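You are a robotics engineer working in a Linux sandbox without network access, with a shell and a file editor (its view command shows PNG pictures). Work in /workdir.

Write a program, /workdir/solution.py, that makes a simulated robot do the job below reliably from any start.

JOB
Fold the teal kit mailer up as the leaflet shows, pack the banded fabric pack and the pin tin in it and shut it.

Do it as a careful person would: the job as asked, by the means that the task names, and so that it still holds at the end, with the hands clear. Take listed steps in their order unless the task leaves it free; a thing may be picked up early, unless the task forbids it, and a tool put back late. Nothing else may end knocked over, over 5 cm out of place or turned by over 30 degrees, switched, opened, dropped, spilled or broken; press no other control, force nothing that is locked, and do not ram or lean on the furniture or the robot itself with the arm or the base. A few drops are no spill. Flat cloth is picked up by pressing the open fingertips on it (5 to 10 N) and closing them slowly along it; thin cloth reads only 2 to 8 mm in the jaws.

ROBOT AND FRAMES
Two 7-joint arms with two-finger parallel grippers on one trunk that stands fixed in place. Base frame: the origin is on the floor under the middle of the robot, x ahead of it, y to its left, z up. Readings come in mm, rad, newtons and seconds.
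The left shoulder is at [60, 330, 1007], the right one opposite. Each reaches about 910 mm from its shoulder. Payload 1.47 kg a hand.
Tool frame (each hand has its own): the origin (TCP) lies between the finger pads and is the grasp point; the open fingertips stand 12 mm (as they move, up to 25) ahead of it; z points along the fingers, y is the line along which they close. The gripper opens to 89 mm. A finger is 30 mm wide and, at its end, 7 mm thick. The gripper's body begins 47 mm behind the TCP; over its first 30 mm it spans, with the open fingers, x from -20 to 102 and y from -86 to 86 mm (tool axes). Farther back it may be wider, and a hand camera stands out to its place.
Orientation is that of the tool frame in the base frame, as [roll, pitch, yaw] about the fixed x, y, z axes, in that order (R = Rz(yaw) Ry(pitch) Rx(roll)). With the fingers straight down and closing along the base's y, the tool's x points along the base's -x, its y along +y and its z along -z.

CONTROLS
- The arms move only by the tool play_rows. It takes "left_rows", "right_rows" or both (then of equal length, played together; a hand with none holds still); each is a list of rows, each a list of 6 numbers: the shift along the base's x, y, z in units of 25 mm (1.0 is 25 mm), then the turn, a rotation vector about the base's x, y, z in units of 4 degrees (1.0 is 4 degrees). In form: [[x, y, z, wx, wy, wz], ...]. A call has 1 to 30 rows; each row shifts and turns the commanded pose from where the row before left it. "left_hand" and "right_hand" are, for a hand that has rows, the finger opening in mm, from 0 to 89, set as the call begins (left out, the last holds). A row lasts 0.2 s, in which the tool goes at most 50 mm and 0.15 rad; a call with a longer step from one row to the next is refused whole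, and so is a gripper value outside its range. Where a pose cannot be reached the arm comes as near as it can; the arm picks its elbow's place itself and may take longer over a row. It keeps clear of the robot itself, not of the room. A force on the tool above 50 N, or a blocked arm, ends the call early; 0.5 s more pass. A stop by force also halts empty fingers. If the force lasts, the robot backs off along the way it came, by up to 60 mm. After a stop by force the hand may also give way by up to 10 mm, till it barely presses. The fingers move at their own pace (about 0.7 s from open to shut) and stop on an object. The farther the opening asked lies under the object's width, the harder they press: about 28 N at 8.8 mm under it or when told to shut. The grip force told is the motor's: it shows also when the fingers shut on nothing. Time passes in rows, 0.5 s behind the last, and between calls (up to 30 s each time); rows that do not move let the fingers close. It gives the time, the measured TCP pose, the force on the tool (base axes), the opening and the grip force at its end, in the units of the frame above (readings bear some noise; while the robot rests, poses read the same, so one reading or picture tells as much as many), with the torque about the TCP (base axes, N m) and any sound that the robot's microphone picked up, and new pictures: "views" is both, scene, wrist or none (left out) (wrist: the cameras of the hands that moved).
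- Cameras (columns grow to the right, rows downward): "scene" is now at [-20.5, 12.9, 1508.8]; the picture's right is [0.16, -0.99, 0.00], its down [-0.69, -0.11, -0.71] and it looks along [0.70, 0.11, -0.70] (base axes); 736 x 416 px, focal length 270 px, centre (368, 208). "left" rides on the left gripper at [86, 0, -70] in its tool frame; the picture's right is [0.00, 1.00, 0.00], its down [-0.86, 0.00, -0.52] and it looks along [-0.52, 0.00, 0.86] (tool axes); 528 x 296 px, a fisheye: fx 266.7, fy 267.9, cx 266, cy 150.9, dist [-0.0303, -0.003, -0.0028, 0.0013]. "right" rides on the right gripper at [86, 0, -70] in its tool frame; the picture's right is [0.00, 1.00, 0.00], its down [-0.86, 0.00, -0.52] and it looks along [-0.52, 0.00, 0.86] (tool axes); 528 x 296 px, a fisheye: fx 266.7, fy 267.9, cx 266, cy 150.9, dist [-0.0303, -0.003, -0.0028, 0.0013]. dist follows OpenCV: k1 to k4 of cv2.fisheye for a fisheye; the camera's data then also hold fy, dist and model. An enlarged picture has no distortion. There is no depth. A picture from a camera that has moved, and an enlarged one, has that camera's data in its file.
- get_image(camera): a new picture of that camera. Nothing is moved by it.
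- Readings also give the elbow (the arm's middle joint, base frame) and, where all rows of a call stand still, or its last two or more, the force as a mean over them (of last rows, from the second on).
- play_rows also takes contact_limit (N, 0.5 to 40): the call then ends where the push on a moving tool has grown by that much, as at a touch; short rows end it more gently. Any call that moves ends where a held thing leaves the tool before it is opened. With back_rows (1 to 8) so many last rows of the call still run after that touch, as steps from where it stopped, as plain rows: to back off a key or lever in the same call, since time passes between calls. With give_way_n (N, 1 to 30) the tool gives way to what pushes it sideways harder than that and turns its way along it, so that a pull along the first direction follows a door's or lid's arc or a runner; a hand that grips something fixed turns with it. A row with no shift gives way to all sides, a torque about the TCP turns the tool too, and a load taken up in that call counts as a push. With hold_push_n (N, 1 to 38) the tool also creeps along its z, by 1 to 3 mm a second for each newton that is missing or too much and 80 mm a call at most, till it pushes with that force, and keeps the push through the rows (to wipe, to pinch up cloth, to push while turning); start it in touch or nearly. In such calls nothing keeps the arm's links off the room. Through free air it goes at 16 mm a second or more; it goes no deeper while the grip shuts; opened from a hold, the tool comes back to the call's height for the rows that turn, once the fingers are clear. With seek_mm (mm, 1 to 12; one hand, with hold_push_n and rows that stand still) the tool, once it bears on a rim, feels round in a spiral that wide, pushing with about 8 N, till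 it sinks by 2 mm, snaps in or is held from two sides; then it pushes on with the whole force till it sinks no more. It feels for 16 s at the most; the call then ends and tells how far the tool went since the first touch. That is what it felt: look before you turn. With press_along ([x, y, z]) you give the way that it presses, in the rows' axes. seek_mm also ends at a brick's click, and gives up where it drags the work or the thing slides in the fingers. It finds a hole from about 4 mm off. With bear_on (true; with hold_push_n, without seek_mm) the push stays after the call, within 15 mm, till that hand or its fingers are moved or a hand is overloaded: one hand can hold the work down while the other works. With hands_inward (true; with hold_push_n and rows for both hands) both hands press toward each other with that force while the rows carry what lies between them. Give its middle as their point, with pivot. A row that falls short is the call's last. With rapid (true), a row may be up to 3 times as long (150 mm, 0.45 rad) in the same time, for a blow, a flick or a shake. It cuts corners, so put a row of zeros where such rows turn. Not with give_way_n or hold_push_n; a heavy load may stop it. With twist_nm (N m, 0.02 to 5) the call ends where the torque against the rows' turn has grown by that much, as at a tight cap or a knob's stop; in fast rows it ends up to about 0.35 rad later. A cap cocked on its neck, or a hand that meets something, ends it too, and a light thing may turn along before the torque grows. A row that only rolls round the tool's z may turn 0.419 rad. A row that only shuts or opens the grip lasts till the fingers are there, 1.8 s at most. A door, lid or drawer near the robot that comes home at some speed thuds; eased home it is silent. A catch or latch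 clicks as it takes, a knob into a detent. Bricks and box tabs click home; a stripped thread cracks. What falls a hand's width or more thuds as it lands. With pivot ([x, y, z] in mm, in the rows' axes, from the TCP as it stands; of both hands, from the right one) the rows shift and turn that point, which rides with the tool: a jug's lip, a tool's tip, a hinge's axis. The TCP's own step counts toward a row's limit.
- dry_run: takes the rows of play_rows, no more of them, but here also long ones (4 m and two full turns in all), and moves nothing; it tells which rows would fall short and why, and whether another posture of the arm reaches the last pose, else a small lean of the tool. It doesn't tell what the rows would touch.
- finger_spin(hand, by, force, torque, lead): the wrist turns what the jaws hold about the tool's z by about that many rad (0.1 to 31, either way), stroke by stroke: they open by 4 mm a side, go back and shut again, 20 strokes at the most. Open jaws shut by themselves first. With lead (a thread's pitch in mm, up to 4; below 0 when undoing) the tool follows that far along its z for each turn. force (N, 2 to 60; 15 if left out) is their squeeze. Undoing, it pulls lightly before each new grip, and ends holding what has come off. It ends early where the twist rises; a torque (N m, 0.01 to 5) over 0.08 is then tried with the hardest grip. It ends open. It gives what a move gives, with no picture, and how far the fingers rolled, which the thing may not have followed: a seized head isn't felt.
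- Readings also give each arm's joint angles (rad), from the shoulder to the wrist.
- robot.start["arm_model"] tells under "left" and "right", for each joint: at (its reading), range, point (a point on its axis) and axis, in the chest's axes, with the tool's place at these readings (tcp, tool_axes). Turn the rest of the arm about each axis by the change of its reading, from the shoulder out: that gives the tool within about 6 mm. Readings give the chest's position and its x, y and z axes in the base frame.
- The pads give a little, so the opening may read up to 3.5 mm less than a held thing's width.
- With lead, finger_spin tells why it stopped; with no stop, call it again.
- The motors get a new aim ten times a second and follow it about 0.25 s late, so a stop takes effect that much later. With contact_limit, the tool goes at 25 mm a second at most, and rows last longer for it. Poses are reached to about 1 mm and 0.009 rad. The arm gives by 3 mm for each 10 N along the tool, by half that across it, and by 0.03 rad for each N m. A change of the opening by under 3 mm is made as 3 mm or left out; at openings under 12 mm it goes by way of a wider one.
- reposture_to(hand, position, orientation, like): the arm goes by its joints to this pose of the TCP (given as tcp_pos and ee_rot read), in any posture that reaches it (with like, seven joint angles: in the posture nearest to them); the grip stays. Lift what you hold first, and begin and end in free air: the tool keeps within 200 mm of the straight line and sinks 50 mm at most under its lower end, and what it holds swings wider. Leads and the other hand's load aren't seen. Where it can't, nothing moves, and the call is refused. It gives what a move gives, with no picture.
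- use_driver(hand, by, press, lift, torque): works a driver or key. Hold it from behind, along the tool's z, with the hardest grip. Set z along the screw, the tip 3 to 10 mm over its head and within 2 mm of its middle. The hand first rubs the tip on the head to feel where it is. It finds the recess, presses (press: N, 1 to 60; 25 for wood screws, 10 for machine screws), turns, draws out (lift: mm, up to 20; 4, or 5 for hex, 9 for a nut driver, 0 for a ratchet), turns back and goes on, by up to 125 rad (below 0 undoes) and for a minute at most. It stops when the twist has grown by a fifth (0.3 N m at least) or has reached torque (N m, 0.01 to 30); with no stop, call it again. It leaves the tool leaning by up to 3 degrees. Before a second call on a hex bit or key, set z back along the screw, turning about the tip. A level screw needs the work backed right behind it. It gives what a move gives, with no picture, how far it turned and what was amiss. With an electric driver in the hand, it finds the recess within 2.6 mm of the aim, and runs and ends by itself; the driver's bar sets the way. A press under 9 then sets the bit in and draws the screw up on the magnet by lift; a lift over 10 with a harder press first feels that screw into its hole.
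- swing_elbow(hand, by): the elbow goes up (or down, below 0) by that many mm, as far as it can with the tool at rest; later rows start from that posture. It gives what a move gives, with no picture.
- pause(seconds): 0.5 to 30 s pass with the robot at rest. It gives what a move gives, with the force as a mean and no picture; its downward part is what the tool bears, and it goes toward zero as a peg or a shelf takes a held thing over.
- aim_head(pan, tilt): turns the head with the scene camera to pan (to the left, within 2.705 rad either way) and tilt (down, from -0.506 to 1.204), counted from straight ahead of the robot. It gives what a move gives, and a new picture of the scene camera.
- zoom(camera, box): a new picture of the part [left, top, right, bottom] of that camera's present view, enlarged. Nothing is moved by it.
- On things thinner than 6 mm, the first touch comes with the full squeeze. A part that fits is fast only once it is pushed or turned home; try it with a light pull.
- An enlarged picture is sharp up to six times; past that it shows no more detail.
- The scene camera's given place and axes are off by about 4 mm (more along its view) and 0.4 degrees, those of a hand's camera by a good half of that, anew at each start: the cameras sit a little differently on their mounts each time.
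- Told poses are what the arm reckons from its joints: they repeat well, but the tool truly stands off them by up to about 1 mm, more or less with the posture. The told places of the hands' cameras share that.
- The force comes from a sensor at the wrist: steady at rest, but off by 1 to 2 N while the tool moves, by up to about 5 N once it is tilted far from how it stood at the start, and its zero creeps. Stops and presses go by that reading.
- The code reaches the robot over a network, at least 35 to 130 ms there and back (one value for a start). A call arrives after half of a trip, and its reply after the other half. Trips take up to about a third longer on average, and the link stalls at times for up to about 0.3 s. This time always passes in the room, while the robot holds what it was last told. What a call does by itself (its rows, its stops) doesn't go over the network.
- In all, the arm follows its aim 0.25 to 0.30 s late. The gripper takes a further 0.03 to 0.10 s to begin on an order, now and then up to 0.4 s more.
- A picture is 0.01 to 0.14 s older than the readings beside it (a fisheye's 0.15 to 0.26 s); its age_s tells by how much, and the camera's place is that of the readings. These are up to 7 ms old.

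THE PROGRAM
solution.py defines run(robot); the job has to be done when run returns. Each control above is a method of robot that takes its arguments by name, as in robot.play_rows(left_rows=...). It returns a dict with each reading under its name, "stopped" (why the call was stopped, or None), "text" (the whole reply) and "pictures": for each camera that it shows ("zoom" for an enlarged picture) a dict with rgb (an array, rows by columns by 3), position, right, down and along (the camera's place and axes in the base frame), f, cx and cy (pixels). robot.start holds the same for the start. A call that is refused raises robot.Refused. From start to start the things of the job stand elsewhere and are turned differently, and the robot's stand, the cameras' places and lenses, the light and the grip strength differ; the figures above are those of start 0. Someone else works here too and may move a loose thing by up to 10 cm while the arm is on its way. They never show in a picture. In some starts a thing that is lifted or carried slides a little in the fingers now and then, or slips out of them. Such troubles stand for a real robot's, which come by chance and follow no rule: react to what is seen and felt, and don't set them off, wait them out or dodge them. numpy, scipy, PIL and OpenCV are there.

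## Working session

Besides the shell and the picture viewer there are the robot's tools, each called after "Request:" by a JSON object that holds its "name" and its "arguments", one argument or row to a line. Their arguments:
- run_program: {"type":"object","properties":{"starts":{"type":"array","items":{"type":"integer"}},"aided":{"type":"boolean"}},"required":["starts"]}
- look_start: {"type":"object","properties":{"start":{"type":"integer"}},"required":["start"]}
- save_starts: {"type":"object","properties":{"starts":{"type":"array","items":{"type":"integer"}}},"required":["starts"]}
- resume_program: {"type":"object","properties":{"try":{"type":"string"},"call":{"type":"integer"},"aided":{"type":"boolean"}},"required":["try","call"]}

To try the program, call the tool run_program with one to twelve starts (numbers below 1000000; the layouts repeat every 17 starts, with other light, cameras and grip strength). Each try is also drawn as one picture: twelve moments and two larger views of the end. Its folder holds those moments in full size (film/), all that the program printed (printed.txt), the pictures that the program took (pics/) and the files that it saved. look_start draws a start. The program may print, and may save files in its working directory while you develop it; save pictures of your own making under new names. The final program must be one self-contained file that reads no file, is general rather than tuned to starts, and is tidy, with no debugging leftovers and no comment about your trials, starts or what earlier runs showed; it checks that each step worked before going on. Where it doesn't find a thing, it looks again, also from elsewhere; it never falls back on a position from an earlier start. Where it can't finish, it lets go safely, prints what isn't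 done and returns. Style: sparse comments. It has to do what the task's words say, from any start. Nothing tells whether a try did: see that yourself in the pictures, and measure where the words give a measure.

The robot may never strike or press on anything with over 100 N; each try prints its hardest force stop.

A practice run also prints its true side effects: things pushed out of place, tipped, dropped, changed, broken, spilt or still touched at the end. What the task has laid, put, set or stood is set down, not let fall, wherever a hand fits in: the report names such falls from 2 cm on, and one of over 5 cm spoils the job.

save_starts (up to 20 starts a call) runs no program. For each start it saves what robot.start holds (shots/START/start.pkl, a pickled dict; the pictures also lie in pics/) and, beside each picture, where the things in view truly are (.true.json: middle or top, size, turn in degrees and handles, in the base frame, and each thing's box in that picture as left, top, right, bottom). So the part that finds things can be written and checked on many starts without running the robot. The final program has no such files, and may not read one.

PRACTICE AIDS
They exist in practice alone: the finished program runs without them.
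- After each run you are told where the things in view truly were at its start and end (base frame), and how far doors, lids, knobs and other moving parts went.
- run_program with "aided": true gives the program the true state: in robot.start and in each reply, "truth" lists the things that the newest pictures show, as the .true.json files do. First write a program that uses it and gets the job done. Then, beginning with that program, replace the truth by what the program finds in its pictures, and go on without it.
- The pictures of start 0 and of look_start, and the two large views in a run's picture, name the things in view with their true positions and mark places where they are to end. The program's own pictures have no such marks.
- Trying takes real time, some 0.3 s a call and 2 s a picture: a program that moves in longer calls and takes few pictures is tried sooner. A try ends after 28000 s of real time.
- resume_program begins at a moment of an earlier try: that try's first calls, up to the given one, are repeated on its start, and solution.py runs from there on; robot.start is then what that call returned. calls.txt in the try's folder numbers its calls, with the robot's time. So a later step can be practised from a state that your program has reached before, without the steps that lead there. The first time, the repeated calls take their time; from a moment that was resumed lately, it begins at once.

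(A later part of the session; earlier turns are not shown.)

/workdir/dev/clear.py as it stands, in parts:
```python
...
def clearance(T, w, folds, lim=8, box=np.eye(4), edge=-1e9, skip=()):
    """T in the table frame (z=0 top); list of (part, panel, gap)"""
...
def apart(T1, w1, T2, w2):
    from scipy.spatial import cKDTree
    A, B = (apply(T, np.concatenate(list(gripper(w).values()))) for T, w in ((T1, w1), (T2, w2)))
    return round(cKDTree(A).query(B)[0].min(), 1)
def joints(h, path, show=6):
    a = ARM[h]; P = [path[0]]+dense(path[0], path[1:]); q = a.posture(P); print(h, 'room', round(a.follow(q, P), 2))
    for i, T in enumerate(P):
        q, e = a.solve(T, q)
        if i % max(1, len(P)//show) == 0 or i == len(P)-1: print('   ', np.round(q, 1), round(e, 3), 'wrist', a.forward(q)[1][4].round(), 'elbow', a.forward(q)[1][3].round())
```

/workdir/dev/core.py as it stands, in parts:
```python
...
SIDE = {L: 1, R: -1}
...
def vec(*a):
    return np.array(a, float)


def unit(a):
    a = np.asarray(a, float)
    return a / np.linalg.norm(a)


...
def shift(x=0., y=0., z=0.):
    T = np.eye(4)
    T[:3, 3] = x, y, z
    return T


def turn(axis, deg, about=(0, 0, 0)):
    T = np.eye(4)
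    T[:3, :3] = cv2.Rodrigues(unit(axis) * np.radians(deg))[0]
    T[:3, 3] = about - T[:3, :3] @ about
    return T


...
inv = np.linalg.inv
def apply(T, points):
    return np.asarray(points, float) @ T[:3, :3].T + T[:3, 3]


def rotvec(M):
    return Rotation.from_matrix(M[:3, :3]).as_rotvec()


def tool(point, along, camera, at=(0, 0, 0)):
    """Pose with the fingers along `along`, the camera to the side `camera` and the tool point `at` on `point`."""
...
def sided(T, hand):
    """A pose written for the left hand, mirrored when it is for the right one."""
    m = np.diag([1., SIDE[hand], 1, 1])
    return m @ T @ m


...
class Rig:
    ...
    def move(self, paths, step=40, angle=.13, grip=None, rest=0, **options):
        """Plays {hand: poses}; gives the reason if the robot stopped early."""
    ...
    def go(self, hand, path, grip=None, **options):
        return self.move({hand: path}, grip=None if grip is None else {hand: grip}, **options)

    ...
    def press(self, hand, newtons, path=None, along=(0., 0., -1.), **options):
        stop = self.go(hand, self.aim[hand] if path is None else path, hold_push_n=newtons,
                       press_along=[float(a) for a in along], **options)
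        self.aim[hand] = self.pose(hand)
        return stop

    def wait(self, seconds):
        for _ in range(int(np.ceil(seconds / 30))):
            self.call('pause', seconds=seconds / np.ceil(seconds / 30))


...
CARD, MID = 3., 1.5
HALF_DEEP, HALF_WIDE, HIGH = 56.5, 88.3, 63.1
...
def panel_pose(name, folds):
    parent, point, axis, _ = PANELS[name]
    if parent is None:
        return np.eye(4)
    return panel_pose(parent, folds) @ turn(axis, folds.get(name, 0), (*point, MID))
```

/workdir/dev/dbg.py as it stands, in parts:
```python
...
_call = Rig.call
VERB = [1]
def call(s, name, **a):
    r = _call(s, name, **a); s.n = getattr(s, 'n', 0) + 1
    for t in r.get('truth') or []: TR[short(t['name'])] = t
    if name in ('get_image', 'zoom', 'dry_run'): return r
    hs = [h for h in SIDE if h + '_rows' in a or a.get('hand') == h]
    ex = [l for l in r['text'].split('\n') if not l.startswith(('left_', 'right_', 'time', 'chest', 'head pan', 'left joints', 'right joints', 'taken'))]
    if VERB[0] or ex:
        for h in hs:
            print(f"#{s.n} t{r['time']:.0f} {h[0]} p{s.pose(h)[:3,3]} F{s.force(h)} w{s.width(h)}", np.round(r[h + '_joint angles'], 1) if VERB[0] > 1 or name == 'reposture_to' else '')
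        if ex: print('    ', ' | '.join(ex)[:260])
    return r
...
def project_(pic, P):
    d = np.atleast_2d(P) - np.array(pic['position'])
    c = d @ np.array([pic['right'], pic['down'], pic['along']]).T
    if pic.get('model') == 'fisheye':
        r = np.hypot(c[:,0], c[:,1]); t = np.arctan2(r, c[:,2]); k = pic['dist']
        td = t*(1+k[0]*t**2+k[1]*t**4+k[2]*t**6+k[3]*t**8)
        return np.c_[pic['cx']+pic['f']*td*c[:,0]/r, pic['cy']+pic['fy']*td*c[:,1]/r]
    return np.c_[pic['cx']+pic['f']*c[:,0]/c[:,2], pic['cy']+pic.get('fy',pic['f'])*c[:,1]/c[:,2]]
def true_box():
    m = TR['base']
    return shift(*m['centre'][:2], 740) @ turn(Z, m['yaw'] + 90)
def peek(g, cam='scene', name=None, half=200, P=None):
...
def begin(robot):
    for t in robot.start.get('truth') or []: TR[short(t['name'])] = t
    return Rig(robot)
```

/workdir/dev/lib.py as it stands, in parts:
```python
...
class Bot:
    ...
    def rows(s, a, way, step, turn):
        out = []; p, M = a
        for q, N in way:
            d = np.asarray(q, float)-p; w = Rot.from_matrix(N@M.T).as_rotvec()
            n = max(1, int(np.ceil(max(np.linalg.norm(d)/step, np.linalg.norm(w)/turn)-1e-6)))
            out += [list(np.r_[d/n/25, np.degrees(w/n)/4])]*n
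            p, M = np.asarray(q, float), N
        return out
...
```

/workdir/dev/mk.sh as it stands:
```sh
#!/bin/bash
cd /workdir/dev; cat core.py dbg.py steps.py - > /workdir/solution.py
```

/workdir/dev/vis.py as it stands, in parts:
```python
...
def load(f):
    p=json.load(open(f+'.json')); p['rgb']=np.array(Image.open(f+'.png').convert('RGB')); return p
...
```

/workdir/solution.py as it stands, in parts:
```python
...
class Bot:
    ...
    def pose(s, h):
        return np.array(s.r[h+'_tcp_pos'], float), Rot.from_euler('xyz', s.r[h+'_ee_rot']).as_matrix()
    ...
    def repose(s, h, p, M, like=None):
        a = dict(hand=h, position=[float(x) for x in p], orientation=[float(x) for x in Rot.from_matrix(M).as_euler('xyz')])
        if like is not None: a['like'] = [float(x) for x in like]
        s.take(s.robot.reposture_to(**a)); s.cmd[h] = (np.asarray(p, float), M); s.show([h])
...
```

View /tmp/m.png

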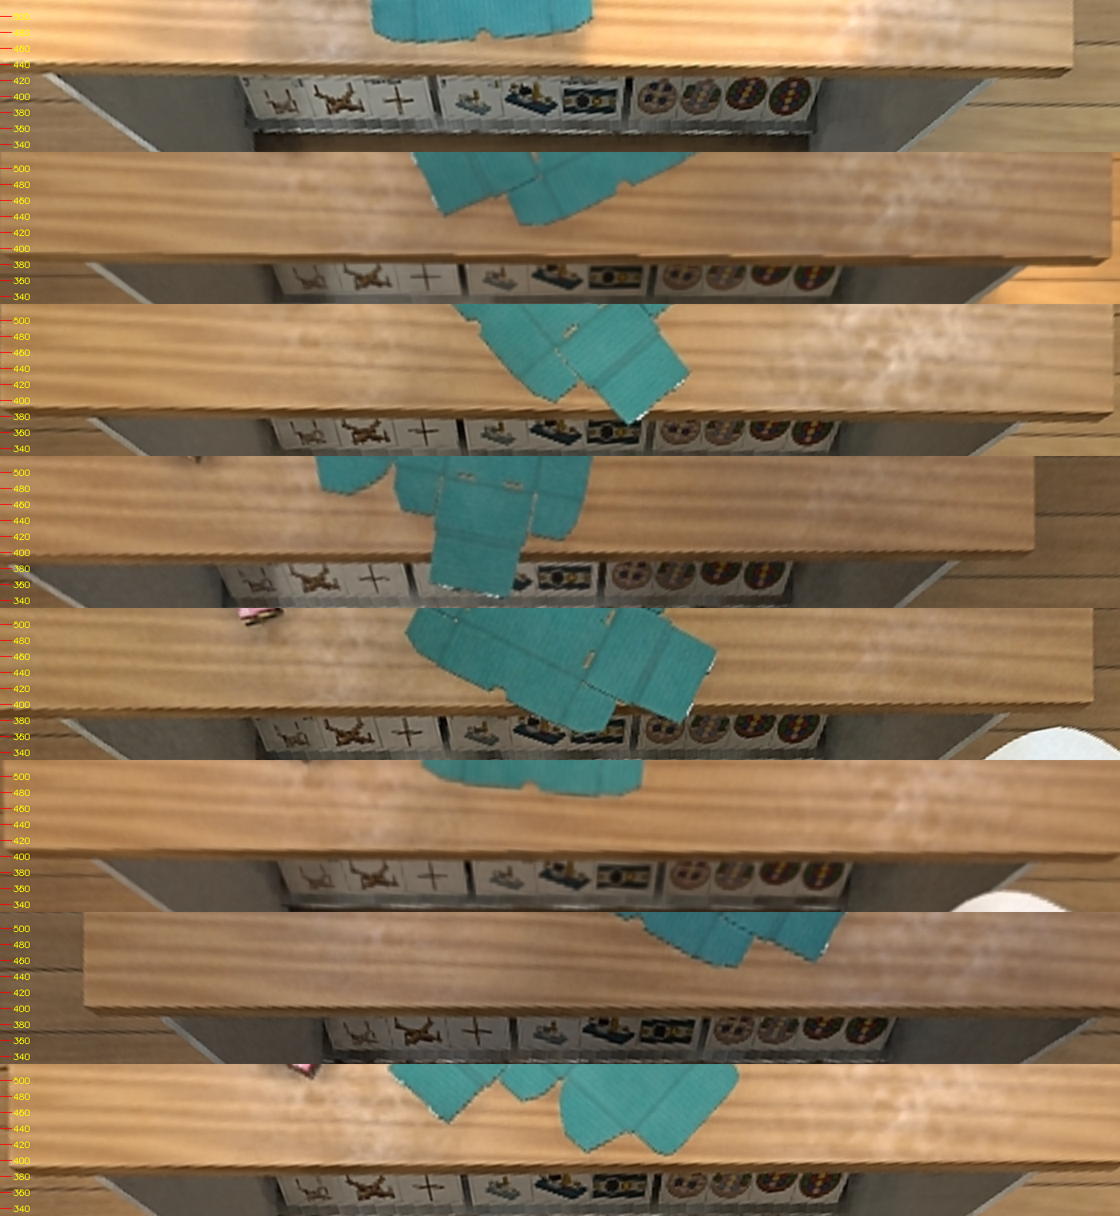

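```bash
cd /workdir; cat > dev/steps.py <<'EOF'


TOP = 740.


def top_view(pic, xs, ys, z):
    P = np.stack(np.broadcast_arrays(xs[:, None], ys[None], z), -1)
    q = project_(pic, P.reshape(-1, 3)).reshape(len(xs), len(ys), 2).astype(np.float32)
    return cv2.remap(pic['rgb'], q - .5, None, cv2.INTER_LINEAR)


def table_edge(pic):
    xs, ys = np.arange(300., 520), np.arange(-450., 450, 3)
    shade = np.log(top_view(pic, xs, ys, TOP)[..., 0] + 5.)
    rise = np.median(shade[6:] - shade[:-6], axis=1)
    last = np.flatnonzero(rise > .4 * rise.max())[-1]
    return xs[last - 5 + np.argmax(rise[last - 5:last + 1])] + 3


def parked(hand):
    return sided(tool(vec(380, 370, 960), -Z, X), hand)


def park(g, hands=(L, R)):
    for h in hands:
        g.repose(h, [parked(h)])


def see(g):
    peek(g)
    return true_box()


def yaw(T):
    return np.degrees(np.arctan2(T[1, 0], T[0, 0]))


def slide_blank(g, goal):
    middle = vec(35, 0, 0)
    for stroke in range(12):
        box = see(g)
        c, off = apply(box, middle), yaw(goal @ inv(box))
        way = apply(goal, middle) - c
        print('  off', round(off, 1), way)
        if abs(off) < 3 and abs(way[0]) < 5 and abs(way[1]) < 15:
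            return box
        off = np.clip(off, -25, 25)
        way *= min(1, 60 / np.linalg.norm(way))
        paths = {}
        for h, s in SIDE.items():
            spots = [c + k * way + apply(turn(Z, k * off), s * 90 * Y) for k in np.linspace(-.5, 1.5, 9)]
            paths[h] = [tool(p + (CARD + 1) * Z, vec(.35, -.3 * s, -1), X, (0, 0, 29)) for p in spots]
        g.move({h: [shift(z=60) @ p[0], shift(z=4) @ p[0]] for h, p in paths.items()}, grip={L: 0, R: 0})
        g.move({h: g.aim[h] for h in SIDE}, rest=5, hold_push_n=8, press_along=[0, 0, -1])
        for h in SIDE:
            g.aim[h] = paths[h][0]
        g.move({h: p[1:] for h, p in paths.items()}, step=10, hold_push_n=8, press_along=[0, 0, -1])
        g.aim.update({h: g.pose(h) for h in SIDE})
        g.move({h: [shift(z=50) @ g.aim[h]] for h in SIDE})
        print('  asked', off, way)
EOF
dev/mk.sh <<'EOF'
def run(robot):
    g=begin(robot)
    edge=table_edge(robot.start['pictures']['scene']); print('edge',edge)
    park(g)
    slide_blank(g, shift(edge+46,0,TOP))
EOF
cd dev; cat > /tmp/t.py <<'EOF'
import pickle
exec(open('/workdir/solution.py').read())
print([table_edge(pickle.load(open(f'/workdir/shots/{s}/start.pkl','rb'))['pictures']['scene']) for s in range(17)])
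EOF
python3 /tmp/t.py
```

```text
[np.float64(439.0), np.float64(391.0), np.float64(392.0), np.float64(388.0), np.float64(396.0), np.float64(387.0), np.float64(399.0), np.float64(398.0), np.float64(399.0), np.float64(406.0), np.float64(402.0), np.float64(394.0), np.float64(400.0), np.float64(404.0), np.float64(395.0), np.float64(402.0), np.float64(403.0)]
```

Request:
{"name": "run_program", "arguments": {
  "starts": [0,4],
  "aided": true
}}

```text
start 0: the program ran to its end; ended at 55 s after 33 calls; force stops 0; side effects: none; picture: runs/019_start0/film.png
truly, at the start (base frame, mm): teal kit mailer middle [599.0, 100.0, 741.0], turned -86.0 degrees; banded fabric pack middle [642.0, 407.0, 749.0], turned -108.0 degrees; teal kit mailer inside top [603.0, 100.0, 743.0], turned -86.0 degrees; pin tin middle [687.0, -251.0, 749.0], turned -109.0 degrees; teal kit mailer left front ear middle [505.0, 204.0, 741.0], turned to -0.0 degrees (shut 90.0, open 0.0); teal kit mailer left inner wall middle [586.0, 289.0, 741.0], turned to 0.0 degrees (shut 90.0, open 0.0); teal kit mailer left wall top middle [589.0, 255.0, 741.0], turned to 0.0 degrees (shut 90.0, open 0.0); teal kit mailer left outer wall middle [591.0, 220.0, 741.0], turned to -0.0 degrees (shut 90.0, open 0.0); teal kit mailer front wall middle [511.0, 94.0, 741.0], turned to 0.0 degrees (shut 90.0, open 0.0); teal kit mailer left back ear middle [678.0, 216.0, 741.0], turned to 0.0 degrees (shut 90.0, open 0.0); teal kit mailer back wall middle [687.0, 106.0, 741.0], turned to -0.0 degrees (shut 90.0, open 0.0); teal kit mailer right front ear middle [520.0, -15.0, 741.0], turned to -0.0 degrees (shut 90.0, open 0.0); teal kit mailer left lid wing middle [767.0, 212.0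, 741.0], turned to 0.0 degrees (shut 90.0, open 0.0); teal kit mailer right outer wall middle [607.0, -20.0, 741.0], turned to -0.0 degrees (shut 90.0, open 0.0)
truly, at the end (base frame, mm): teal kit mailer middle [484.0, -2.0, 742.0], turned -90.0 degrees; banded fabric pack middle [642.0, 407.0, 749.0], turned -108.0 degrees; teal kit mailer inside top [488.0, -2.0, 743.0], turned -90.0 degrees; pin tin middle [687.0, -251.0, 749.0], turned -109.0 degrees; teal kit mailer left outer wall middle [483.0, 118.0, 741.0], turned to -0.0 degrees (shut 90.0, open 0.0); teal kit mailer right outer wall middle [484.0, -122.0, 742.0], turned to -0.0 degrees (shut 90.0, open 0.0); teal kit mailer right back ear middle [571.0, -112.0, 742.0], turned to 0.1 degrees (shut 90.0, open 0.0); teal kit mailer right wall top middle [484.0, -157.0, 742.0], turned to 0.4 degrees (shut 90.0, open 0.0); teal kit mailer left wall top middle [483.0, 153.0, 742.0], turned to 0.3 degrees (shut 90.0, open 0.0); teal kit mailer left back ear middle [570.0, 108.0, 742.0], turned to 0.2 degrees (shut 90.0, open 0.0); teal kit mailer right inner wall middle [485.0, -191.0, 742.0], turned to 0.0 degrees (shut 90.0, open 0.0); teal kit mailer left inner wall middle [483.0, 187.0, 742.0], turned to -0.0 degrees (shut 90.0, open 0.0); teal kit mailer left front ear middle [396.0, 107.0, 741.0], turned to -0.1 degrees (shut 90.0, open 0.0); teal kit mailer right front ear middle [398.0, -113.0, 742.0], turned to -0.0 degrees (shut 90.0, open 0.0); teal kit mailer back wall middle [572.0, -2.0, 741.0], turned to 0.0 degrees (shut 90.0, open 0.0); teal kit mailer front wall middle [396.0, -3.0, 742.0], turned to 0.0 degrees (shut 90.0, open 0.0)
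truly, parts that move: teal kit mailer left front ear turns from 90 (shut) to 0 (open) degrees: -0 at the start, -0.1 to -0 on the way, -0.1 at the end; teal kit mailer left inner wall turns from 90 (shut) to 0 (open) degrees: 0 at the start, 0 to 0 on the way, -0 at the end; teal kit mailer left wall top turns from 90 (shut) to 0 (open) degrees: 0 at the start, 0 to 0.4 on the way, 0.3 at the end; teal kit mailer left outer wall turns from 90 (shut) to 0 (open) degrees: -0 at the start, -0 to 0.1 on the way, -0 at the end; teal kit mailer front wall turns from 90 (shut) to 0 (open) degrees: 0 at the start, 0 to 0.2 on the way, 0 at the end; teal kit mailer left back ear turns from 90 (shut) to 0 (open) degrees: 0 at the start, 0 to 0.2 on the way, 0.2 at the end; teal kit mailer back wall turns from 90 (shut) to 0 (open) degrees: -0 at the start, -0.4 to -0 on the way, 0 at the end; teal kit mailer right front ear turns from 90 (shut) to 0 (open) degrees: -0 at the start, -0 to -0 on the way, -0 at the end
.6 769.4] F[-1.8 -0.9  8.1] w0.0 
#11 t26 l p[489.4  79.  769.8] F[2.2 1.2 7.1] w0.0 
#11 t26 r p[ 494.2 -114.   768.5] F[1.2 3.2 8. ] w0.0 
#12 t27 l p[486.1  78.7 814.6] F[-0.4 -0.2 -0.2] w0.0 
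#12 t27 r p[ 491.6 -117.1  813.2] F[0.  0.  0.4] w0.0 
  asked 1.0 [-44.9 -39.8   0. ]
     box [458.0, -34.0, 742.0] -92.0 tilt 0 
  off 2.0 [27.  35.2  0. ]
#14 t28 l p[468.8  43.5 770.6] F[-0.4 -1.1  1.8] w0.0 
#14 t28 r p[ 466.  -153.6  769.6] F[-1.1 -0.3  3.3] w0.0 
#15 t30 l p[468.9  43.9 769.9] F[-1.6 -1.1  8.1] w0.0 
#15 t30 r p[ 466.  -153.6  769.2] F[-2.   0.9  7.9] w0.0 
#16 t34 l p[515.2 113.9 769.9] F[-3.2 -3.3  8.2] w0.0 
#16 t34 r p[526.4 -84.4 769.3] F[-1.7 -2.9  7.5] w0.0 
#17 t35 l p[515.3 114.9 817.1] F[-0.3 -0.4 -0.1] w0.0 
#17 t35 r p[526.4 -83.7 816.8] F[-0.1 -0.1  0.4] w0.0 
  asked 2.0 [27.  35.2  0. ]
     box [506.0, 23.0, 742.0] -90.0 tilt 0 
  off 0.0 [-21. -23.   0.]
#19 t37 l p[543.9 133.8 772.1] F[-0.2 -0.3  0.3] w0.0 
#19 t37 r p[543.1 -61.8 772.1] F[0.3 0.2 0.5] w0.0 
#20 t38 l p[543.5 133.5 770.1] F[-2.8  1.1  8.2] w0.0 
#20 t38 r p[542.7 -62.6 769. ] F[-1.7 -1.5  8.5] w0.0 
#21 t41 l p[504.4  89.  770.1] F[1.3 2.3 8.3] w0.0 
#21 t41 r p[ 504.6 -106.8  769.5] F[2.7 2.9 7.5] w0.0 
#22 t42 l p[501.4  87.5 814.4] F[-0.3 -0.4  0.1] w0.0 
#22 t42 r p[ 500.6 -109.8  813.1] F[0.1 0.5 0.2] w0.0 
  asked 0.0 [-21. -23.   0.]
     box [476.0, -13.0, 742.0] -90.0 tilt 0 
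  off 0.0 [ 9. 13.  0.]
#24 t43 l p[494.4  76.1 770.4] F[ 0.  -0.7  2.5] w0.0 
#24 t43 r p[ 493.5 -119.9  769.9] F[-1.4 -1.2  4.9] w0.0 
#25 t45 l p[494.5  76.2 769.9] F[-2.2  0.6  7. ] w0.0 
#25 t45 r p[ 493.5 -119.9  769.7] F[-2.6 -1.7  8. ] w0.0 
#26 t47 l p[511.1 101.3 769.7] F[-2.8 -2.   8.1] w0.0 
#26 t47 r p[510.8 -95.1 769.3] F[-1.4 -2.3  6. ] w0.0 
#27 t49 l p[511.6 102.2 816.5] F[-0.1 -0.2  0. ] w0.0 
#27 t49 r p[510.7 -94.1 817.2] F[0.  0.3 0.4] w0.0 
  asked 0.0 [ 9. 13.  0.]
     box [491.0, 7.0, 742.0] -91.0 tilt 0 
  off 1.0 [-6.  -6.4  0. ]
#29 t50 l p[521.1 107.9 772.1] F[-0.4 -0.3  0. ] w0.0 
#29 t50 r p[519.1 -87.2 772.5] F[0.1 0.2 0.5] w0.0 
#30 t52 l p[520.8 108.  769.8] F[-3.1  1.3  8.3] w0.0 
#30 t52 r p[520.1 -88.1 769. ] F[-1.3 -1.7  8.1] w0.0 
#31 t54 l p[509.6  97.3 769.7] F[2.2 2.5 8.4] w0.0 
#31 t54 r p[513.  -97.7 769.2] F[1.9 2.6 8.2] w0.0 
#32 t55 l p[505.3  95.7 814.1] F[-0.2 -0.4 -0.1] w0.0 
#32 t55 r p[ 510.1 -100.4  813.5] F[-0.2  0.4  0.1] w0.0 
  asked 1.0 [-6.  -6.4  0. ]
     box [484.0, -2.0, 742.0] -90.0 tilt 0 
  off 0.0 [1. 2. 0.]

start 4: the program ran to its end; ended at 69 s after 38 calls; force stops 0; side effects: none; picture: runs/019_start4/film.png
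truly, at the start (base frame, mm): teal kit mailer middle [630.0, -135.0, 741.0], turned 17.0 degrees; banded fabric pack middle [552.0, 222.0, 749.0], turned -69.0 degrees; teal kit mailer inside top [628.0, -132.0, 743.0], turned 17.0 degrees; pin tin middle [632.0, -372.0, 749.0], turned -121.0 degrees; teal kit mailer left lid wing middle [483.0, 3.0, 741.0], turned to 0.0 degrees (shut 90.0, open 0.0); teal kit mailer tuck flap middle [555.0, 111.0, 741.0], turned to -0.0 degrees (shut 90.0, open 0.0); teal kit mailer lid middle [579.0, 32.0, 741.0], turned to -0.0 degrees (shut 90.0, open 0.0); teal kit mailer left inner wall middle [448.0, -190.0, 741.0], turned to 0.0 degrees (shut 90.0, open 0.0); teal kit mailer left wall top middle [481.0, -180.0, 741.0], turned to 0.0 degrees (shut 90.0, open 0.0); teal kit mailer left outer wall middle [515.0, -170.0, 741.0], turned to -0.0 degrees (shut 90.0, open 0.0); teal kit mailer left back ear middle [499.0, -84.0, 741.0], turned to 0.0 degrees (shut 90.0, open 0.0); teal kit mailer left front ear middle [549.0, -250.0, 741.0], turned to -0.0 degrees (shut 90.0, open 0.0); teal kit mailer back wall middle [604.0, -51.0, 741.0], turned to -0.0 degrees (shut 90.0, open 0.0); teal kit mailer right lid wing middle [675.0, 61.0, 741.0], turned to 0.0 degrees (shut 90.0, open 0.0); teal kit mailer right back ear middle [710.0, -21.0, 741.0], turned to 0.0 degrees (shut 90.0, open 0.0); teal kit mailer front wall middle [655.0, -219.0, 741.0], turned to 0.0 degrees (shut 90.0, open 0.0)
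truly, at the end (base frame, mm): teal kit mailer middle [442.0, 2.0, 742.0], turned -91.0 degrees; banded fabric pack middle [566.0, 283.0, 749.0], turned -45.0 degrees; teal kit mailer inside top [446.0, 2.0, 743.0], turned -91.0 degrees; pin tin middle [632.0, -372.0, 749.0], turned -121.0 degrees; teal kit mailer left outer wall middle [443.0, 122.0, 742.0], turned to 0.0 degrees (shut 90.0, open 0.0); teal kit mailer right outer wall middle [441.0, -118.0, 742.0], turned to 0.0 degrees (shut 90.0, open 0.0); teal kit mailer right back ear middle [527.0, -108.0, 742.0], turned to 0.6 degrees (shut 90.0, open 0.0); teal kit mailer left wall top middle [444.0, 157.0, 742.0], turned to 0.0 degrees (shut 90.0, open 0.0); teal kit mailer right wall top middle [440.0, -152.0, 742.0], turned to 0.0 degrees (shut 90.0, open 0.0); teal kit mailer left back ear middle [530.0, 111.0, 742.0], turned to 0.3 degrees (shut 90.0, open 0.0); teal kit mailer left inner wall middle [444.0, 191.0, 742.0], turned to 0.0 degrees (shut 90.0, open 0.0); teal kit mailer right inner wall middle [440.0, -187.0, 742.0], turned to 0.0 degrees (shut 90.0, open 0.0); teal kit mailer left front ear middle [357.0, 113.0, 742.0], turned to 0.2 degrees (shut 90.0, open 0.0); teal kit mailer back wall middle [530.0, 1.0, 742.0], turned to 0.0 degrees (shut 90.0, open 0.0); teal kit mailer right front ear middle [354.0, -107.0, 742.0], turned to 0.4 degrees (shut 90.0, open 0.0); teal kit mailer front wall middle [354.0, 3.0, 742.0], turned to 0.1 degrees (shut 90.0, open 0.0)
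truly, parts that move: teal kit mailer left lid wing turns from 90 (shut) to 0 (open) degrees: 0 at the start, 0 to 0.6 on the way, 0.6 at the end; teal kit mailer tuck flap turns from 90 (shut) to 0 (open) degrees: -0 at the start, -0 to 0.3 on the way, 0.2 at the end; teal kit mailer lid turns from 90 (shut) to 0 (open) degrees: -0 at the start, -0 to 0.1 on the way, 0 at the end; teal kit mailer left inner wall turns from 90 (shut) to 0 (open) degrees: 0 at the start, 0 to 0 on the way, 0 at the end; teal kit mailer left wall top turns from 90 (shut) to 0 (open) degrees: 0 at the start, 0 to 0 on the way, 0 at the end; teal kit mailer left outer wall turns from 90 (shut) to 0 (open) degrees: -0 at the start, -0.1 to 0.1 on the way, 0 at the end; teal kit mailer left back ear turns from 90 (shut) to 0 (open) degrees: 0 at the start, 0 to 0.5 on the way, 0.3 at the end; teal kit mailer left front ear turns from 90 (shut) to 0 (open) degrees: -0 at the start, -0 to 0.2 on the way, 0.2 at the end
 t38 l p[503.7  93.  769.6] F[-0.4  0.   7. ] w0.0 
#16 t38 r p[396.2 -65.9 769.6] F[ 2.6 -1.3  5.4] w0.0 
#17 t39 l p[502.9  94.  816.5] F[-0.1  0.3  0.4] w0.0 
#17 t39 r p[392.8 -66.2 815.6] F[ 0.2 -0.2 -0.6] w0.0 
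  asked -25.0 [-48.2  35.8   0. ]
     box [473.0, -40.0, 742.0] -32.0 tilt 0 
  off -58.0 [-14.5  10.3   0. ]
#19 t41 l p[470.2  81.  771.1] F[0.1 0.3 0.4] w0.0 
#19 t41 r p[ 506.1 -111.1  770.8] F[ 0.  -0.1  0.2] w0.0 
#20 t42 l p[470.4  80.9 769.7] F[-2.2  2.2  8.2] w0.0 
#20 t42 r p[ 505.6 -110.6  769.1] F[-2.8 -1.4  8.3] w0.0 
#21 t46 l p[515.5  84.6 769.8] F[-1.   1.1  6.7] w0.0 
#21 t46 r p[406.3 -74.2 769.5] F[ 3.3 -2.8  7.9] w0.0 
#22 t48 l p[514.9  85.  816.2] F[0.  0.3 0.4] w0.0 
#22 t48 r p[402.1 -73.8 815.3] F[ 0.  -0.3  0. ] w0.0 
  asked -25.0 [-14.5  10.3   0. ]
     box [455.0, -28.0, 742.0] -53.0 tilt 0 
  off -37.0 [-6.   6.9  0. ]
#24 t49 l p[456.8  85.8 771.3] F[0.4 0.4 0.3] w0.0 
#24 t49 r p[ 493.  -105.2  770.2] F[-0.2  0.6  1.2] w0.0 
#25 t51 l p[456.8  86.1 769.7] F[-2.2  1.7  7. ] w0.0 
#25 t51 r p[ 492.9 -105.3  768.9] F[-2.5 -1.1  8.8] w0.0 
#26 t55 l p[519.9  83.6 769.5] F[-1.3  0.4  8.7] w0.0 
#26 t55 r p[408.6 -76.5 769.2] F[ 1.8 -3.   8.3] w0.0 
#27 t56 l p[519.1  82.7 816.2] F[0.2 0.2 0.4] w0.0 
#27 t56 r p[405.4 -75.1 815.5] F[0.  0.1 0.2] w0.0 
  asked -25.0 [-6.   6.9  0. ]
     box [446.0, -14.0, 742.0] -77.0 tilt 0 
  off -13.0 [-3.1  6.1  0. ]
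#29 t58 l p[461.1  87.3 771.1] F[-0.1 -0.2  0.3] w0.0 
#29 t58 r p[ 480.5 -104.   771.1] F[0.5 0.6 0.3] w0.0 
#30 t59 l p[461.6  87.7 769.7] F[-2.2  1.7  6.9] w0.0 
#30 t59 r p[ 480.3 -105.1  769.3] F[-2.  -0.9  7.3] w0.0 
#31 t62 l p[494.8  95.2 769.6] F[-2.7  0.9  7.4] w0.0 
#31 t62 r p[436.2 -89.3 769.4] F[ 2.3 -2.5  8.4] w0.0 
#32 t63 l p[495.   95.4 817.1] F[0.3 0.1 0.3] w0.0 
#32 t63 r p[433.5 -87.6 814.8] F[0.3 0.1 0. ] w0.0 
  asked -12.999999999999998 [-3.1  6.1  0. ]
     box [442.0, 0.0, 742.0] -94.0 tilt 0 
  off 4.0 [0.1 2.4 0. ]
#34 t64 l p[470.9  94.3 771.6] F[0.1 0.3 0.5] w0.0 
#34 t64 r p[462.6 -99.9 769.9] F[-0.1  0.2  2.1] w0.0 
#35 t66 l p[471.2  94.4 769.7] F[-2.9  1.7  8.5] w0.0 
#35 t66 r p[ 462.2 -100.   769.3] F[ 0.1 -0.9  8.7] w0.0 
#36 t68 l p[463.3  97.8 769.8] F[ 3.2 -0.5  6.6] w0.0 
#36 t68 r p[473.2 -95.5 769.3] F[-3.  -2.3  7.1] w0.0 
#37 t69 l p[459.3  99.1 814.2] F[0.5 0.  0.1] w0.0 
#37 t69 r p[474.1 -95.  817.3] F[ 0.2 -0.1  0. ] w0.0 
  asked 4.0 [0.1 2.4 0. ]
     box [442.0, 2.0, 742.0] -91.0 tilt 0 
  off 1.0 [ 0.  -1.4  0. ]
```

```bash
cd /workdir; sed -i 's/^VERB = \[1\]/VERB = [0]/; s/if VERB\[0\] or ex:/if VERB[0] or [e for e in ex if "changed by as much" not in e and "still press" not in e]:/' dev/dbg.py; cd dev; cat > /tmp/t.py <<'EOF'
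from clear import *
H=tool(vec(22,40,CARD),vec(0,-.5,-1),X,(0,0,26))
def P(a,r=50):
    p=apply(panel_pose('front',{'front':a}),(-56.5-r,-35,0))
    return tool(p,vec(.6,.45,-1),X,(15,0,24.6))
for a in (-30,0,30,60,90,120,140): print(a,apart(H,0,P(a),0),'|',clearance(P(a),0,{'front':max(a,0)},edge=-46,lim=5),'|',clearance(H,0,{'front':max(a,0)},lim=6))
for edge in (385,439):
    B=shift(edge+46,0,740)
    joints(R,[shift(z=150)@B@P(-30,85),B@P(-30,85)]+[B@P(a) for a in range(-30,141,10)],3); joints(L,[B@H],1)
EOF
PYTHONPATH=$PYTHONPATH:. python3 /tmp/t.py
```

```text
-30 116.2 | pad/front:-1.4 finger/front:-1.5 link/front:0.1 | pad/table:2.2 pad/base:-0.8 finger/table:5.2 finger/base:2.2
0 123.1 | pad/front:-1.4 finger/front:-1.4 | pad/table:2.2 pad/base:-0.8 finger/table:5.2 finger/base:2.2
30 122.2 | pad/front:-1.4 finger/front:-1.5 | pad/table:2.2 pad/base:-0.8 finger/table:5.2 finger/base:2.2
60 108.4 | pad/front:-1.3 finger/front:2.3 | pad/table:2.2 pad/base:-0.8 finger/table:5.2 finger/base:2.2
90 89.0 | pad/front:0.0 | pad/table:2.2 pad/base:-0.8 finger/table:5.2 finger/base:2.2
120 70.1 | pad/front:-0.9 | pad/table:2.2 pad/base:-0.8 finger/table:5.2 finger/base:2.2
140 62.9 | pad/front:-1.4 finger/front:4.1 | pad/table:2.2 pad/base:-0.8 finger/table:5.2 finger/base:2.2
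right room 0.31
    [ 0.1 -0.5  1.3  2.8  1.7  0.  -0.1] 0.0 wrist [  92. -107. 1029.] elbow [ -77. -299. 1269.]
    [-0.5 -1.   1.9  2.7  2.4  0.5 -0.5] 0.0 wrist [123. -82. 938.] elbow [-140. -166. 1154.]
    [-0.5 -0.9  1.7  2.7  2.2  0.5 -0.5] 0.0 wrist [155. -82. 985.] elbow [-115. -174. 1191.]
    [-0.8 -0.9  1.8  2.6  2.2  0.6 -0.6] 0.0 wrist [214. -77. 976.] elbow [ -77. -121. 1169.]
left room 0.85
    [ 0.5  0.3  0.   2.3  1.   0.5 -0.4] 0.0 wrist [ 383.  135. 1001.] elbow [ 187.  255. 1266.]
right room 0.43
    [-0.2 -0.5  1.4  2.7  1.9  0.1 -0.4] 0.0 wrist [ 152.  -87. 1041.] elbow [ -60. -252. 1268.]
    [-0.8 -0.9  1.9  2.6  2.4  0.5 -0.8] 0.0 wrist [187. -71. 948.] elbow [ -76. -125. 1175.]
    [-0.8 -0.8  1.8  2.6  2.2  0.5 -0.7] 0.0 wrist [216. -73. 994.] elbow [ -51. -143. 1211.]
    [-1.1 -0.9  1.9  2.5  2.2  0.6 -0.8] 0.0 wrist [274. -71. 982.] elbow [ -10. -104. 1187.]
left room 0.98
    [ 0.4  0.4  0.   2.1  0.9  0.5 -0.3] 0.0 wrist [435. 140. 998.] elbow [ 216.  253. 1248.]
```

```bash
cd /workdir; cat >> dev/steps.py <<'EOF'


def hold_down(g, hand, pose, newtons=18):
    g.go(hand, [shift(z=50) @ pose, shift(z=5) @ pose], grip=0)
    g.press(hand, newtons, shift(x=-4) @ g.aim[hand], step=1, rest=5, bear_on=True)


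def front_push(angle, r=50):
    point = apply(panel_pose('front', {'front': angle}), (-HALF_DEEP - r, -45, 0))
    return tool(point, vec(.55, .65, -1), X, (15, 0, 24.6))
EOF
dev/mk.sh <<'EOF'
def run(robot):
    g=begin(robot); VERB[0]=2
    park(g); box=see(g)
    hold_down(g,L,box@tool(vec(22,40,CARD),vec(0,-.5,-1),X,(0,0,27)))
    path=[box@shift(z=150)@front_push(-30,85),box@front_push(-30,85)]+[box@front_push(a) for a in range(-30,126,5)]
    g.repose(R,path)
    g.go(R,path[:2],grip=0); g.go(R,path[2:],step=10); peek(g,name='a')
    n=box[:3,:3]@vec(1,0,-1)
    for f,hold in ((6,0),(6,30),(6,60),(6,120),(12,0)):
        g.press(R,f,along=unit(n),rest=12,bear_on=True); peek(g,name='b')
        if hold: g.wait(hold); peek(g)
        VERB[0]=0
        g.go(R,[box@front_push(a) for a in range(125,49,-15)],rest=3); print('rest after',f,hold); peek(g,name='c')
        g.go(R,[box@front_push(a) for a in range(65,126,15)]); VERB[0]=1
    g.go(R,[box@front_push(a) for a in range(125,49,-15)])
EOF
```

```text
(no output)
```

Request:
{"name": "resume_program", "arguments": {
  "try": "runs/019_start4",
  "call": 38,
  "aided": true
}}

```text
start 4: the program crashed; ended at 79 s after 6 calls; force stops 0; side effects: kit box is still touched; picture: runs/020_start4/film.png
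truly, at the start (base frame, mm): teal kit mailer middle [630.0, -135.0, 741.0], turned 17.0 degrees; banded fabric pack middle [552.0, 222.0, 749.0], turned -69.0 degrees; teal kit mailer inside top [628.0, -132.0, 743.0], turned 17.0 degrees; pin tin middle [632.0, -372.0, 749.0], turned -121.0 degrees; teal kit mailer left lid wing middle [483.0, 3.0, 741.0], turned to 0.0 degrees (shut 90.0, open 0.0); teal kit mailer tuck flap middle [555.0, 111.0, 741.0], turned to -0.0 degrees (shut 90.0, open 0.0); teal kit mailer lid middle [579.0, 32.0, 741.0], turned to -0.0 degrees (shut 90.0, open 0.0); teal kit mailer left inner wall middle [448.0, -190.0, 741.0], turned to 0.0 degrees (shut 90.0, open 0.0); teal kit mailer left wall top middle [481.0, -180.0, 741.0], turned to 0.0 degrees (shut 90.0, open 0.0); teal kit mailer left outer wall middle [515.0, -170.0, 741.0], turned to -0.0 degrees (shut 90.0, open 0.0); teal kit mailer left back ear middle [499.0, -84.0, 741.0], turned to 0.0 degrees (shut 90.0, open 0.0); teal kit mailer left front ear middle [549.0, -250.0, 741.0], turned to -0.0 degrees (shut 90.0, open 0.0); teal kit mailer back wall middle [604.0, -51.0, 741.0], turned to -0.0 degrees (shut 90.0, open 0.0); teal kit mailer right lid wing middle [675.0, 61.0, 741.0], turned to 0.0 degrees (shut 90.0, open 0.0); teal kit mailer right back ear middle [710.0, -21.0, 741.0], turned to 0.0 degrees (shut 90.0, open 0.0); teal kit mailer front wall middle [655.0, -219.0, 741.0], turned to 0.0 degrees (shut 90.0, open 0.0)
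truly, at the end (base frame, mm): teal kit mailer middle [442.0, 2.0, 741.0], turned -91.0 degrees; banded fabric pack middle [566.0, 283.0, 749.0], turned -45.0 degrees; teal kit mailer inside top [446.0, 2.0, 743.0], turned -91.0 degrees; pin tin middle [632.0, -372.0, 749.0], turned -121.0 degrees; teal kit mailer left outer wall middle [444.0, 122.0, 741.0], turned to 0.0 degrees (shut 90.0, open 0.0); teal kit mailer back wall middle [530.0, 1.0, 741.0], turned to 0.0 degrees (shut 90.0, open 0.0); teal kit mailer left back ear middle [530.0, 111.0, 742.0], turned to 0.3 degrees (shut 90.0, open 0.0); teal kit mailer left wall top middle [444.0, 157.0, 742.0], turned to 0.0 degrees (shut 90.0, open 0.0); teal kit mailer front wall middle [355.0, 3.0, 742.0], turned to 0.1 degrees (shut 90.0, open 0.0); teal kit mailer left front ear middle [357.0, 113.0, 742.0], turned to 0.2 degrees (shut 90.0, open 0.0); teal kit mailer left inner wall middle [444.0, 191.0, 742.0], turned to 0.0 degrees (shut 90.0, open 0.0); teal kit mailer left lid wing middle [618.0, 100.0, 742.0], turned to 0.6 degrees (shut 90.0, open 0.0); teal kit mailer lid middle [617.0, 0.0, 742.0], turned to -0.0 degrees (shut 90.0, open 0.0); teal kit mailer right outer wall middle [441.0, -118.0, 741.0], turned to -0.0 degrees (shut 90.0, open 0.0); teal kit mailer right back ear middle [528.0, -109.0, 742.0], turned to 0.6 degrees (shut 90.0, open 0.0); teal kit mailer right front ear middle [354.0, -107.0, 742.0], turned to 0.4 degrees (shut 90.0, open 0.0)
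truly, parts that move: teal kit mailer left lid wing turns from 90 (shut) to 0 (open) degrees: 0 at the start, 0 to 0.6 on the way, 0.6 at the end; teal kit mailer tuck flap turns from 90 (shut) to 0 (open) degrees: -0 at the start, -0 to 0.3 on the way, 0.2 at the end; teal kit mailer lid turns from 90 (shut) to 0 (open) degrees: -0 at the start, -0 to 0.1 on the way, -0 at the end; teal kit mailer left inner wall turns from 90 (shut) to 0 (open) degrees: 0 at the start, 0 to 0 on the way, 0 at the end; teal kit mailer left wall top turns from 90 (shut) to 0 (open) degrees: 0 at the start, 0 to 0 on the way, 0 at the end; teal kit mailer left outer wall turns from 90 (shut) to 0 (open) degrees: -0 at the start, -0.1 to 0.1 on the way, 0 at the end; teal kit mailer left back ear turns from 90 (shut) to 0 (open) degrees: 0 at the start, 0 to 0.5 on the way, 0.3 at the end; teal kit mailer left front ear turns from 90 (shut) to 0 (open) degrees: -0 at the start, -0 to 0.2 on the way, 0.2 at the end
#1 t71 l p[380.4 370.3 960.3] F[-0.1 -0.1  0.1] w0.0 [ 0.3 -0.5 -0.4  2.5 -0.2  1.1  0.1]
#2 t73 r p[ 379.8 -369.6  960.4] F[-0.1  0.   0.2] w0.0 [-0.4 -0.5  0.2  2.5  0.1  1.1 -0.2]
     box [442.0, 2.0, 742.0] -91.0 tilt 0 
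#4 t76 l p[464.1  54.2 772.1] F[-0.2 -0.1  0.6] w0.0 [ 0.6  0.3 -0.1  2.3  1.   0.5 -0.4]
#5 t78 l p[464.2  53.9 765.1] F[-2.1  3.6 18.4] w0.0 [ 0.6  0.4 -0.1  2.3  1.1  0.5 -0.5]
Traceback (most recent call last):
  File "solution.py", line 373, in run
    g.repose(R,path)
    ~~~~~~~~^^^^^^^^
  File "solution.py", line 200, in repose
    self.call('reposture_to', hand=hand, position=goal[:3, 3].tolist(), like=q.tolist(),
    ~~~~~~~~~^^^^^^^^^^^^^^^^^^^^^^^^^^^^^^^^^^^^^^^^^^^^^^^^^^^^^^^^^^^^^^^^^^^^^^^^^^^
  File "solution.py", line 260, in call
    r = _call(s, name, **a); s.n = getattr(s, 'n', 0) + 1
  File "solution.py", line 153, in call
    reply = getattr(self.robot, name)(**args)
Refused: it found no way there; nothing moved
```

```bash
cd /workdir; cat >> dev/dbg.py <<'EOF'
def dry(g, hand, path, label=''):
    a = g.aim[hand]; rows = []
    for T in path:
        rows.append(np.r_[(T - a)[:3, 3] / 25, np.degrees(rotvec(T[:3, :3] @ a[:3, :3].T)) / 4].tolist()); a = T
    t = g.robot.dry_run(**{hand + '_rows': rows})['text']
    print(label, t.replace('\n', ' | ')[:330])
EOF
dev/mk.sh <<'EOF'
def run(robot):
    g=begin(robot); VERB[0]=2
    box=true_box()
    for d in ((.55,.65,-1),(.55,1,-1),(.45,.3,-1),(.8,1.3,-1),(.4,.65,-1),(1,.3,-1)):
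        def fp(angle,r=50): return box@tool(apply(panel_pose('front', {'front': angle}), (-HALF_DEEP - r, -45, 0)), vec(*d), X, (15, 0, 24.6))
        dry(g,R,[shift(z=150)@fp(-30,85),fp(-30,85),fp(-30),fp(30),fp(90),fp(130)],str(d))
EOF
```

```text
(no output)
```

Request:
{"name": "resume_program", "arguments": {
  "try": "runs/020_start4",
  "call": 43,
  "aided": true
}}

```text
start 4: the program ran to its end; ended at 79 s after 6 calls; force stops 0; side effects: kit box is still touched; picture: runs/021_start4/film.png
truly, at the start (base frame, mm): teal kit mailer middle [630.0, -135.0, 741.0], turned 17.0 degrees; banded fabric pack middle [552.0, 222.0, 749.0], turned -69.0 degrees; teal kit mailer inside top [628.0, -132.0, 743.0], turned 17.0 degrees; pin tin middle [632.0, -372.0, 749.0], turned -121.0 degrees; teal kit mailer left lid wing middle [483.0, 3.0, 741.0], turned to 0.0 degrees (shut 90.0, open 0.0); teal kit mailer tuck flap middle [555.0, 111.0, 741.0], turned to -0.0 degrees (shut 90.0, open 0.0); teal kit mailer lid middle [579.0, 32.0, 741.0], turned to -0.0 degrees (shut 90.0, open 0.0); teal kit mailer left inner wall middle [448.0, -190.0, 741.0], turned to 0.0 degrees (shut 90.0, open 0.0); teal kit mailer left wall top middle [481.0, -180.0, 741.0], turned to 0.0 degrees (shut 90.0, open 0.0); teal kit mailer left outer wall middle [515.0, -170.0, 741.0], turned to -0.0 degrees (shut 90.0, open 0.0); teal kit mailer left back ear middle [499.0, -84.0, 741.0], turned to 0.0 degrees (shut 90.0, open 0.0); teal kit mailer left front ear middle [549.0, -250.0, 741.0], turned to -0.0 degrees (shut 90.0, open 0.0); teal kit mailer back wall middle [604.0, -51.0, 741.0], turned to -0.0 degrees (shut 90.0, open 0.0); teal kit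 mailer right lid wing middle [675.0, 61.0, 741.0], turned to 0.0 degrees (shut 90.0, open 0.0); teal kit mailer right back ear middle [710.0, -21.0, 741.0], turned to 0.0 degrees (shut 90.0, open 0.0); teal kit mailer front wall middle [655.0, -219.0, 741.0], turned to 0.0 degrees (shut 90.0, open 0.0)
truly, at the end (base frame, mm): teal kit mailer middle [442.0, 2.0, 741.0], turned -91.0 degrees; banded fabric pack middle [566.0, 283.0, 749.0], turned -45.0 degrees; teal kit mailer inside top [446.0, 2.0, 743.0], turned -91.0 degrees; pin tin middle [632.0, -372.0, 749.0], turned -121.0 degrees; teal kit mailer left outer wall middle [444.0, 122.0, 741.0], turned to 0.0 degrees (shut 90.0, open 0.0); teal kit mailer back wall middle [530.0, 1.0, 741.0], turned to 0.0 degrees (shut 90.0, open 0.0); teal kit mailer left back ear middle [530.0, 111.0, 742.0], turned to 0.3 degrees (shut 90.0, open 0.0); teal kit mailer left wall top middle [444.0, 157.0, 742.0], turned to 0.0 degrees (shut 90.0, open 0.0); teal kit mailer front wall middle [355.0, 3.0, 742.0], turned to 0.1 degrees (shut 90.0, open 0.0); teal kit mailer left front ear middle [357.0, 113.0, 742.0], turned to 0.2 degrees (shut 90.0, open 0.0); teal kit mailer left inner wall middle [444.0, 191.0, 742.0], turned to 0.0 degrees (shut 90.0, open 0.0); teal kit mailer left lid wing middle [618.0, 100.0, 742.0], turned to 0.6 degrees (shut 90.0, open 0.0); teal kit mailer lid middle [617.0, 0.0, 742.0], turned to -0.0 degrees (shut 90.0, open 0.0); teal kit mailer right outer wall middle [441.0, -118.0, 741.0], turned to -0.0 degrees (shut 90.0, open 0.0); teal kit mailer right back ear middle [528.0, -109.0, 742.0], turned to 0.6 degrees (shut 90.0, open 0.0); teal kit mailer right front ear middle [354.0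, -107.0, 742.0], turned to 0.4 degrees (shut 90.0, open 0.0)
truly, parts that move: teal kit mailer left lid wing turns from 90 (shut) to 0 (open) degrees: 0 at the start, 0 to 0.6 on the way, 0.6 at the end; teal kit mailer tuck flap turns from 90 (shut) to 0 (open) degrees: -0 at the start, -0 to -0 on the way, -0 at the end; teal kit mailer lid turns from 90 (shut) to 0 (open) degrees: -0 at the start, -0 to -0 on the way, -0 at the end; teal kit mailer left inner wall turns from 90 (shut) to 0 (open) degrees: 0 at the start, 0 to 0 on the way, 0 at the end; teal kit mailer left wall top turns from 90 (shut) to 0 (open) degrees: 0 at the start, 0 to 0 on the way, 0 at the end; teal kit mailer left outer wall turns from 90 (shut) to 0 (open) degrees: -0 at the start, -0 to -0 on the way, 0 at the end; teal kit mailer left back ear turns from 90 (shut) to 0 (open) degrees: 0 at the start, 0 to 0.3 on the way, 0.3 at the end; teal kit mailer left front ear turns from 90 (shut) to 0 (open) degrees: -0 at the start, -0 to 0.2 on the way, 0.2 at the end
(0.55, 0.65, -1) every row is in reach
(0.55, 1, -1) every row is in reach
(0.45, 0.3, -1) every row is in reach
(0.8, 1.3, -1) right hand would fall short: row 2 (row 2: the arm would meet the robot's body; short by 15.0 mm and 0.0 rad; another posture of the arm reaches the last pose)
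(0.4, 0.65, -1) every row is in reach
(1, 0.3, -1) right hand would fall short: row 2 (row 2: joint 7 at its end (1 is at the shoulder); short by 86.0 mm and 0.0 rad; another posture of the arm reaches the last pose)
```

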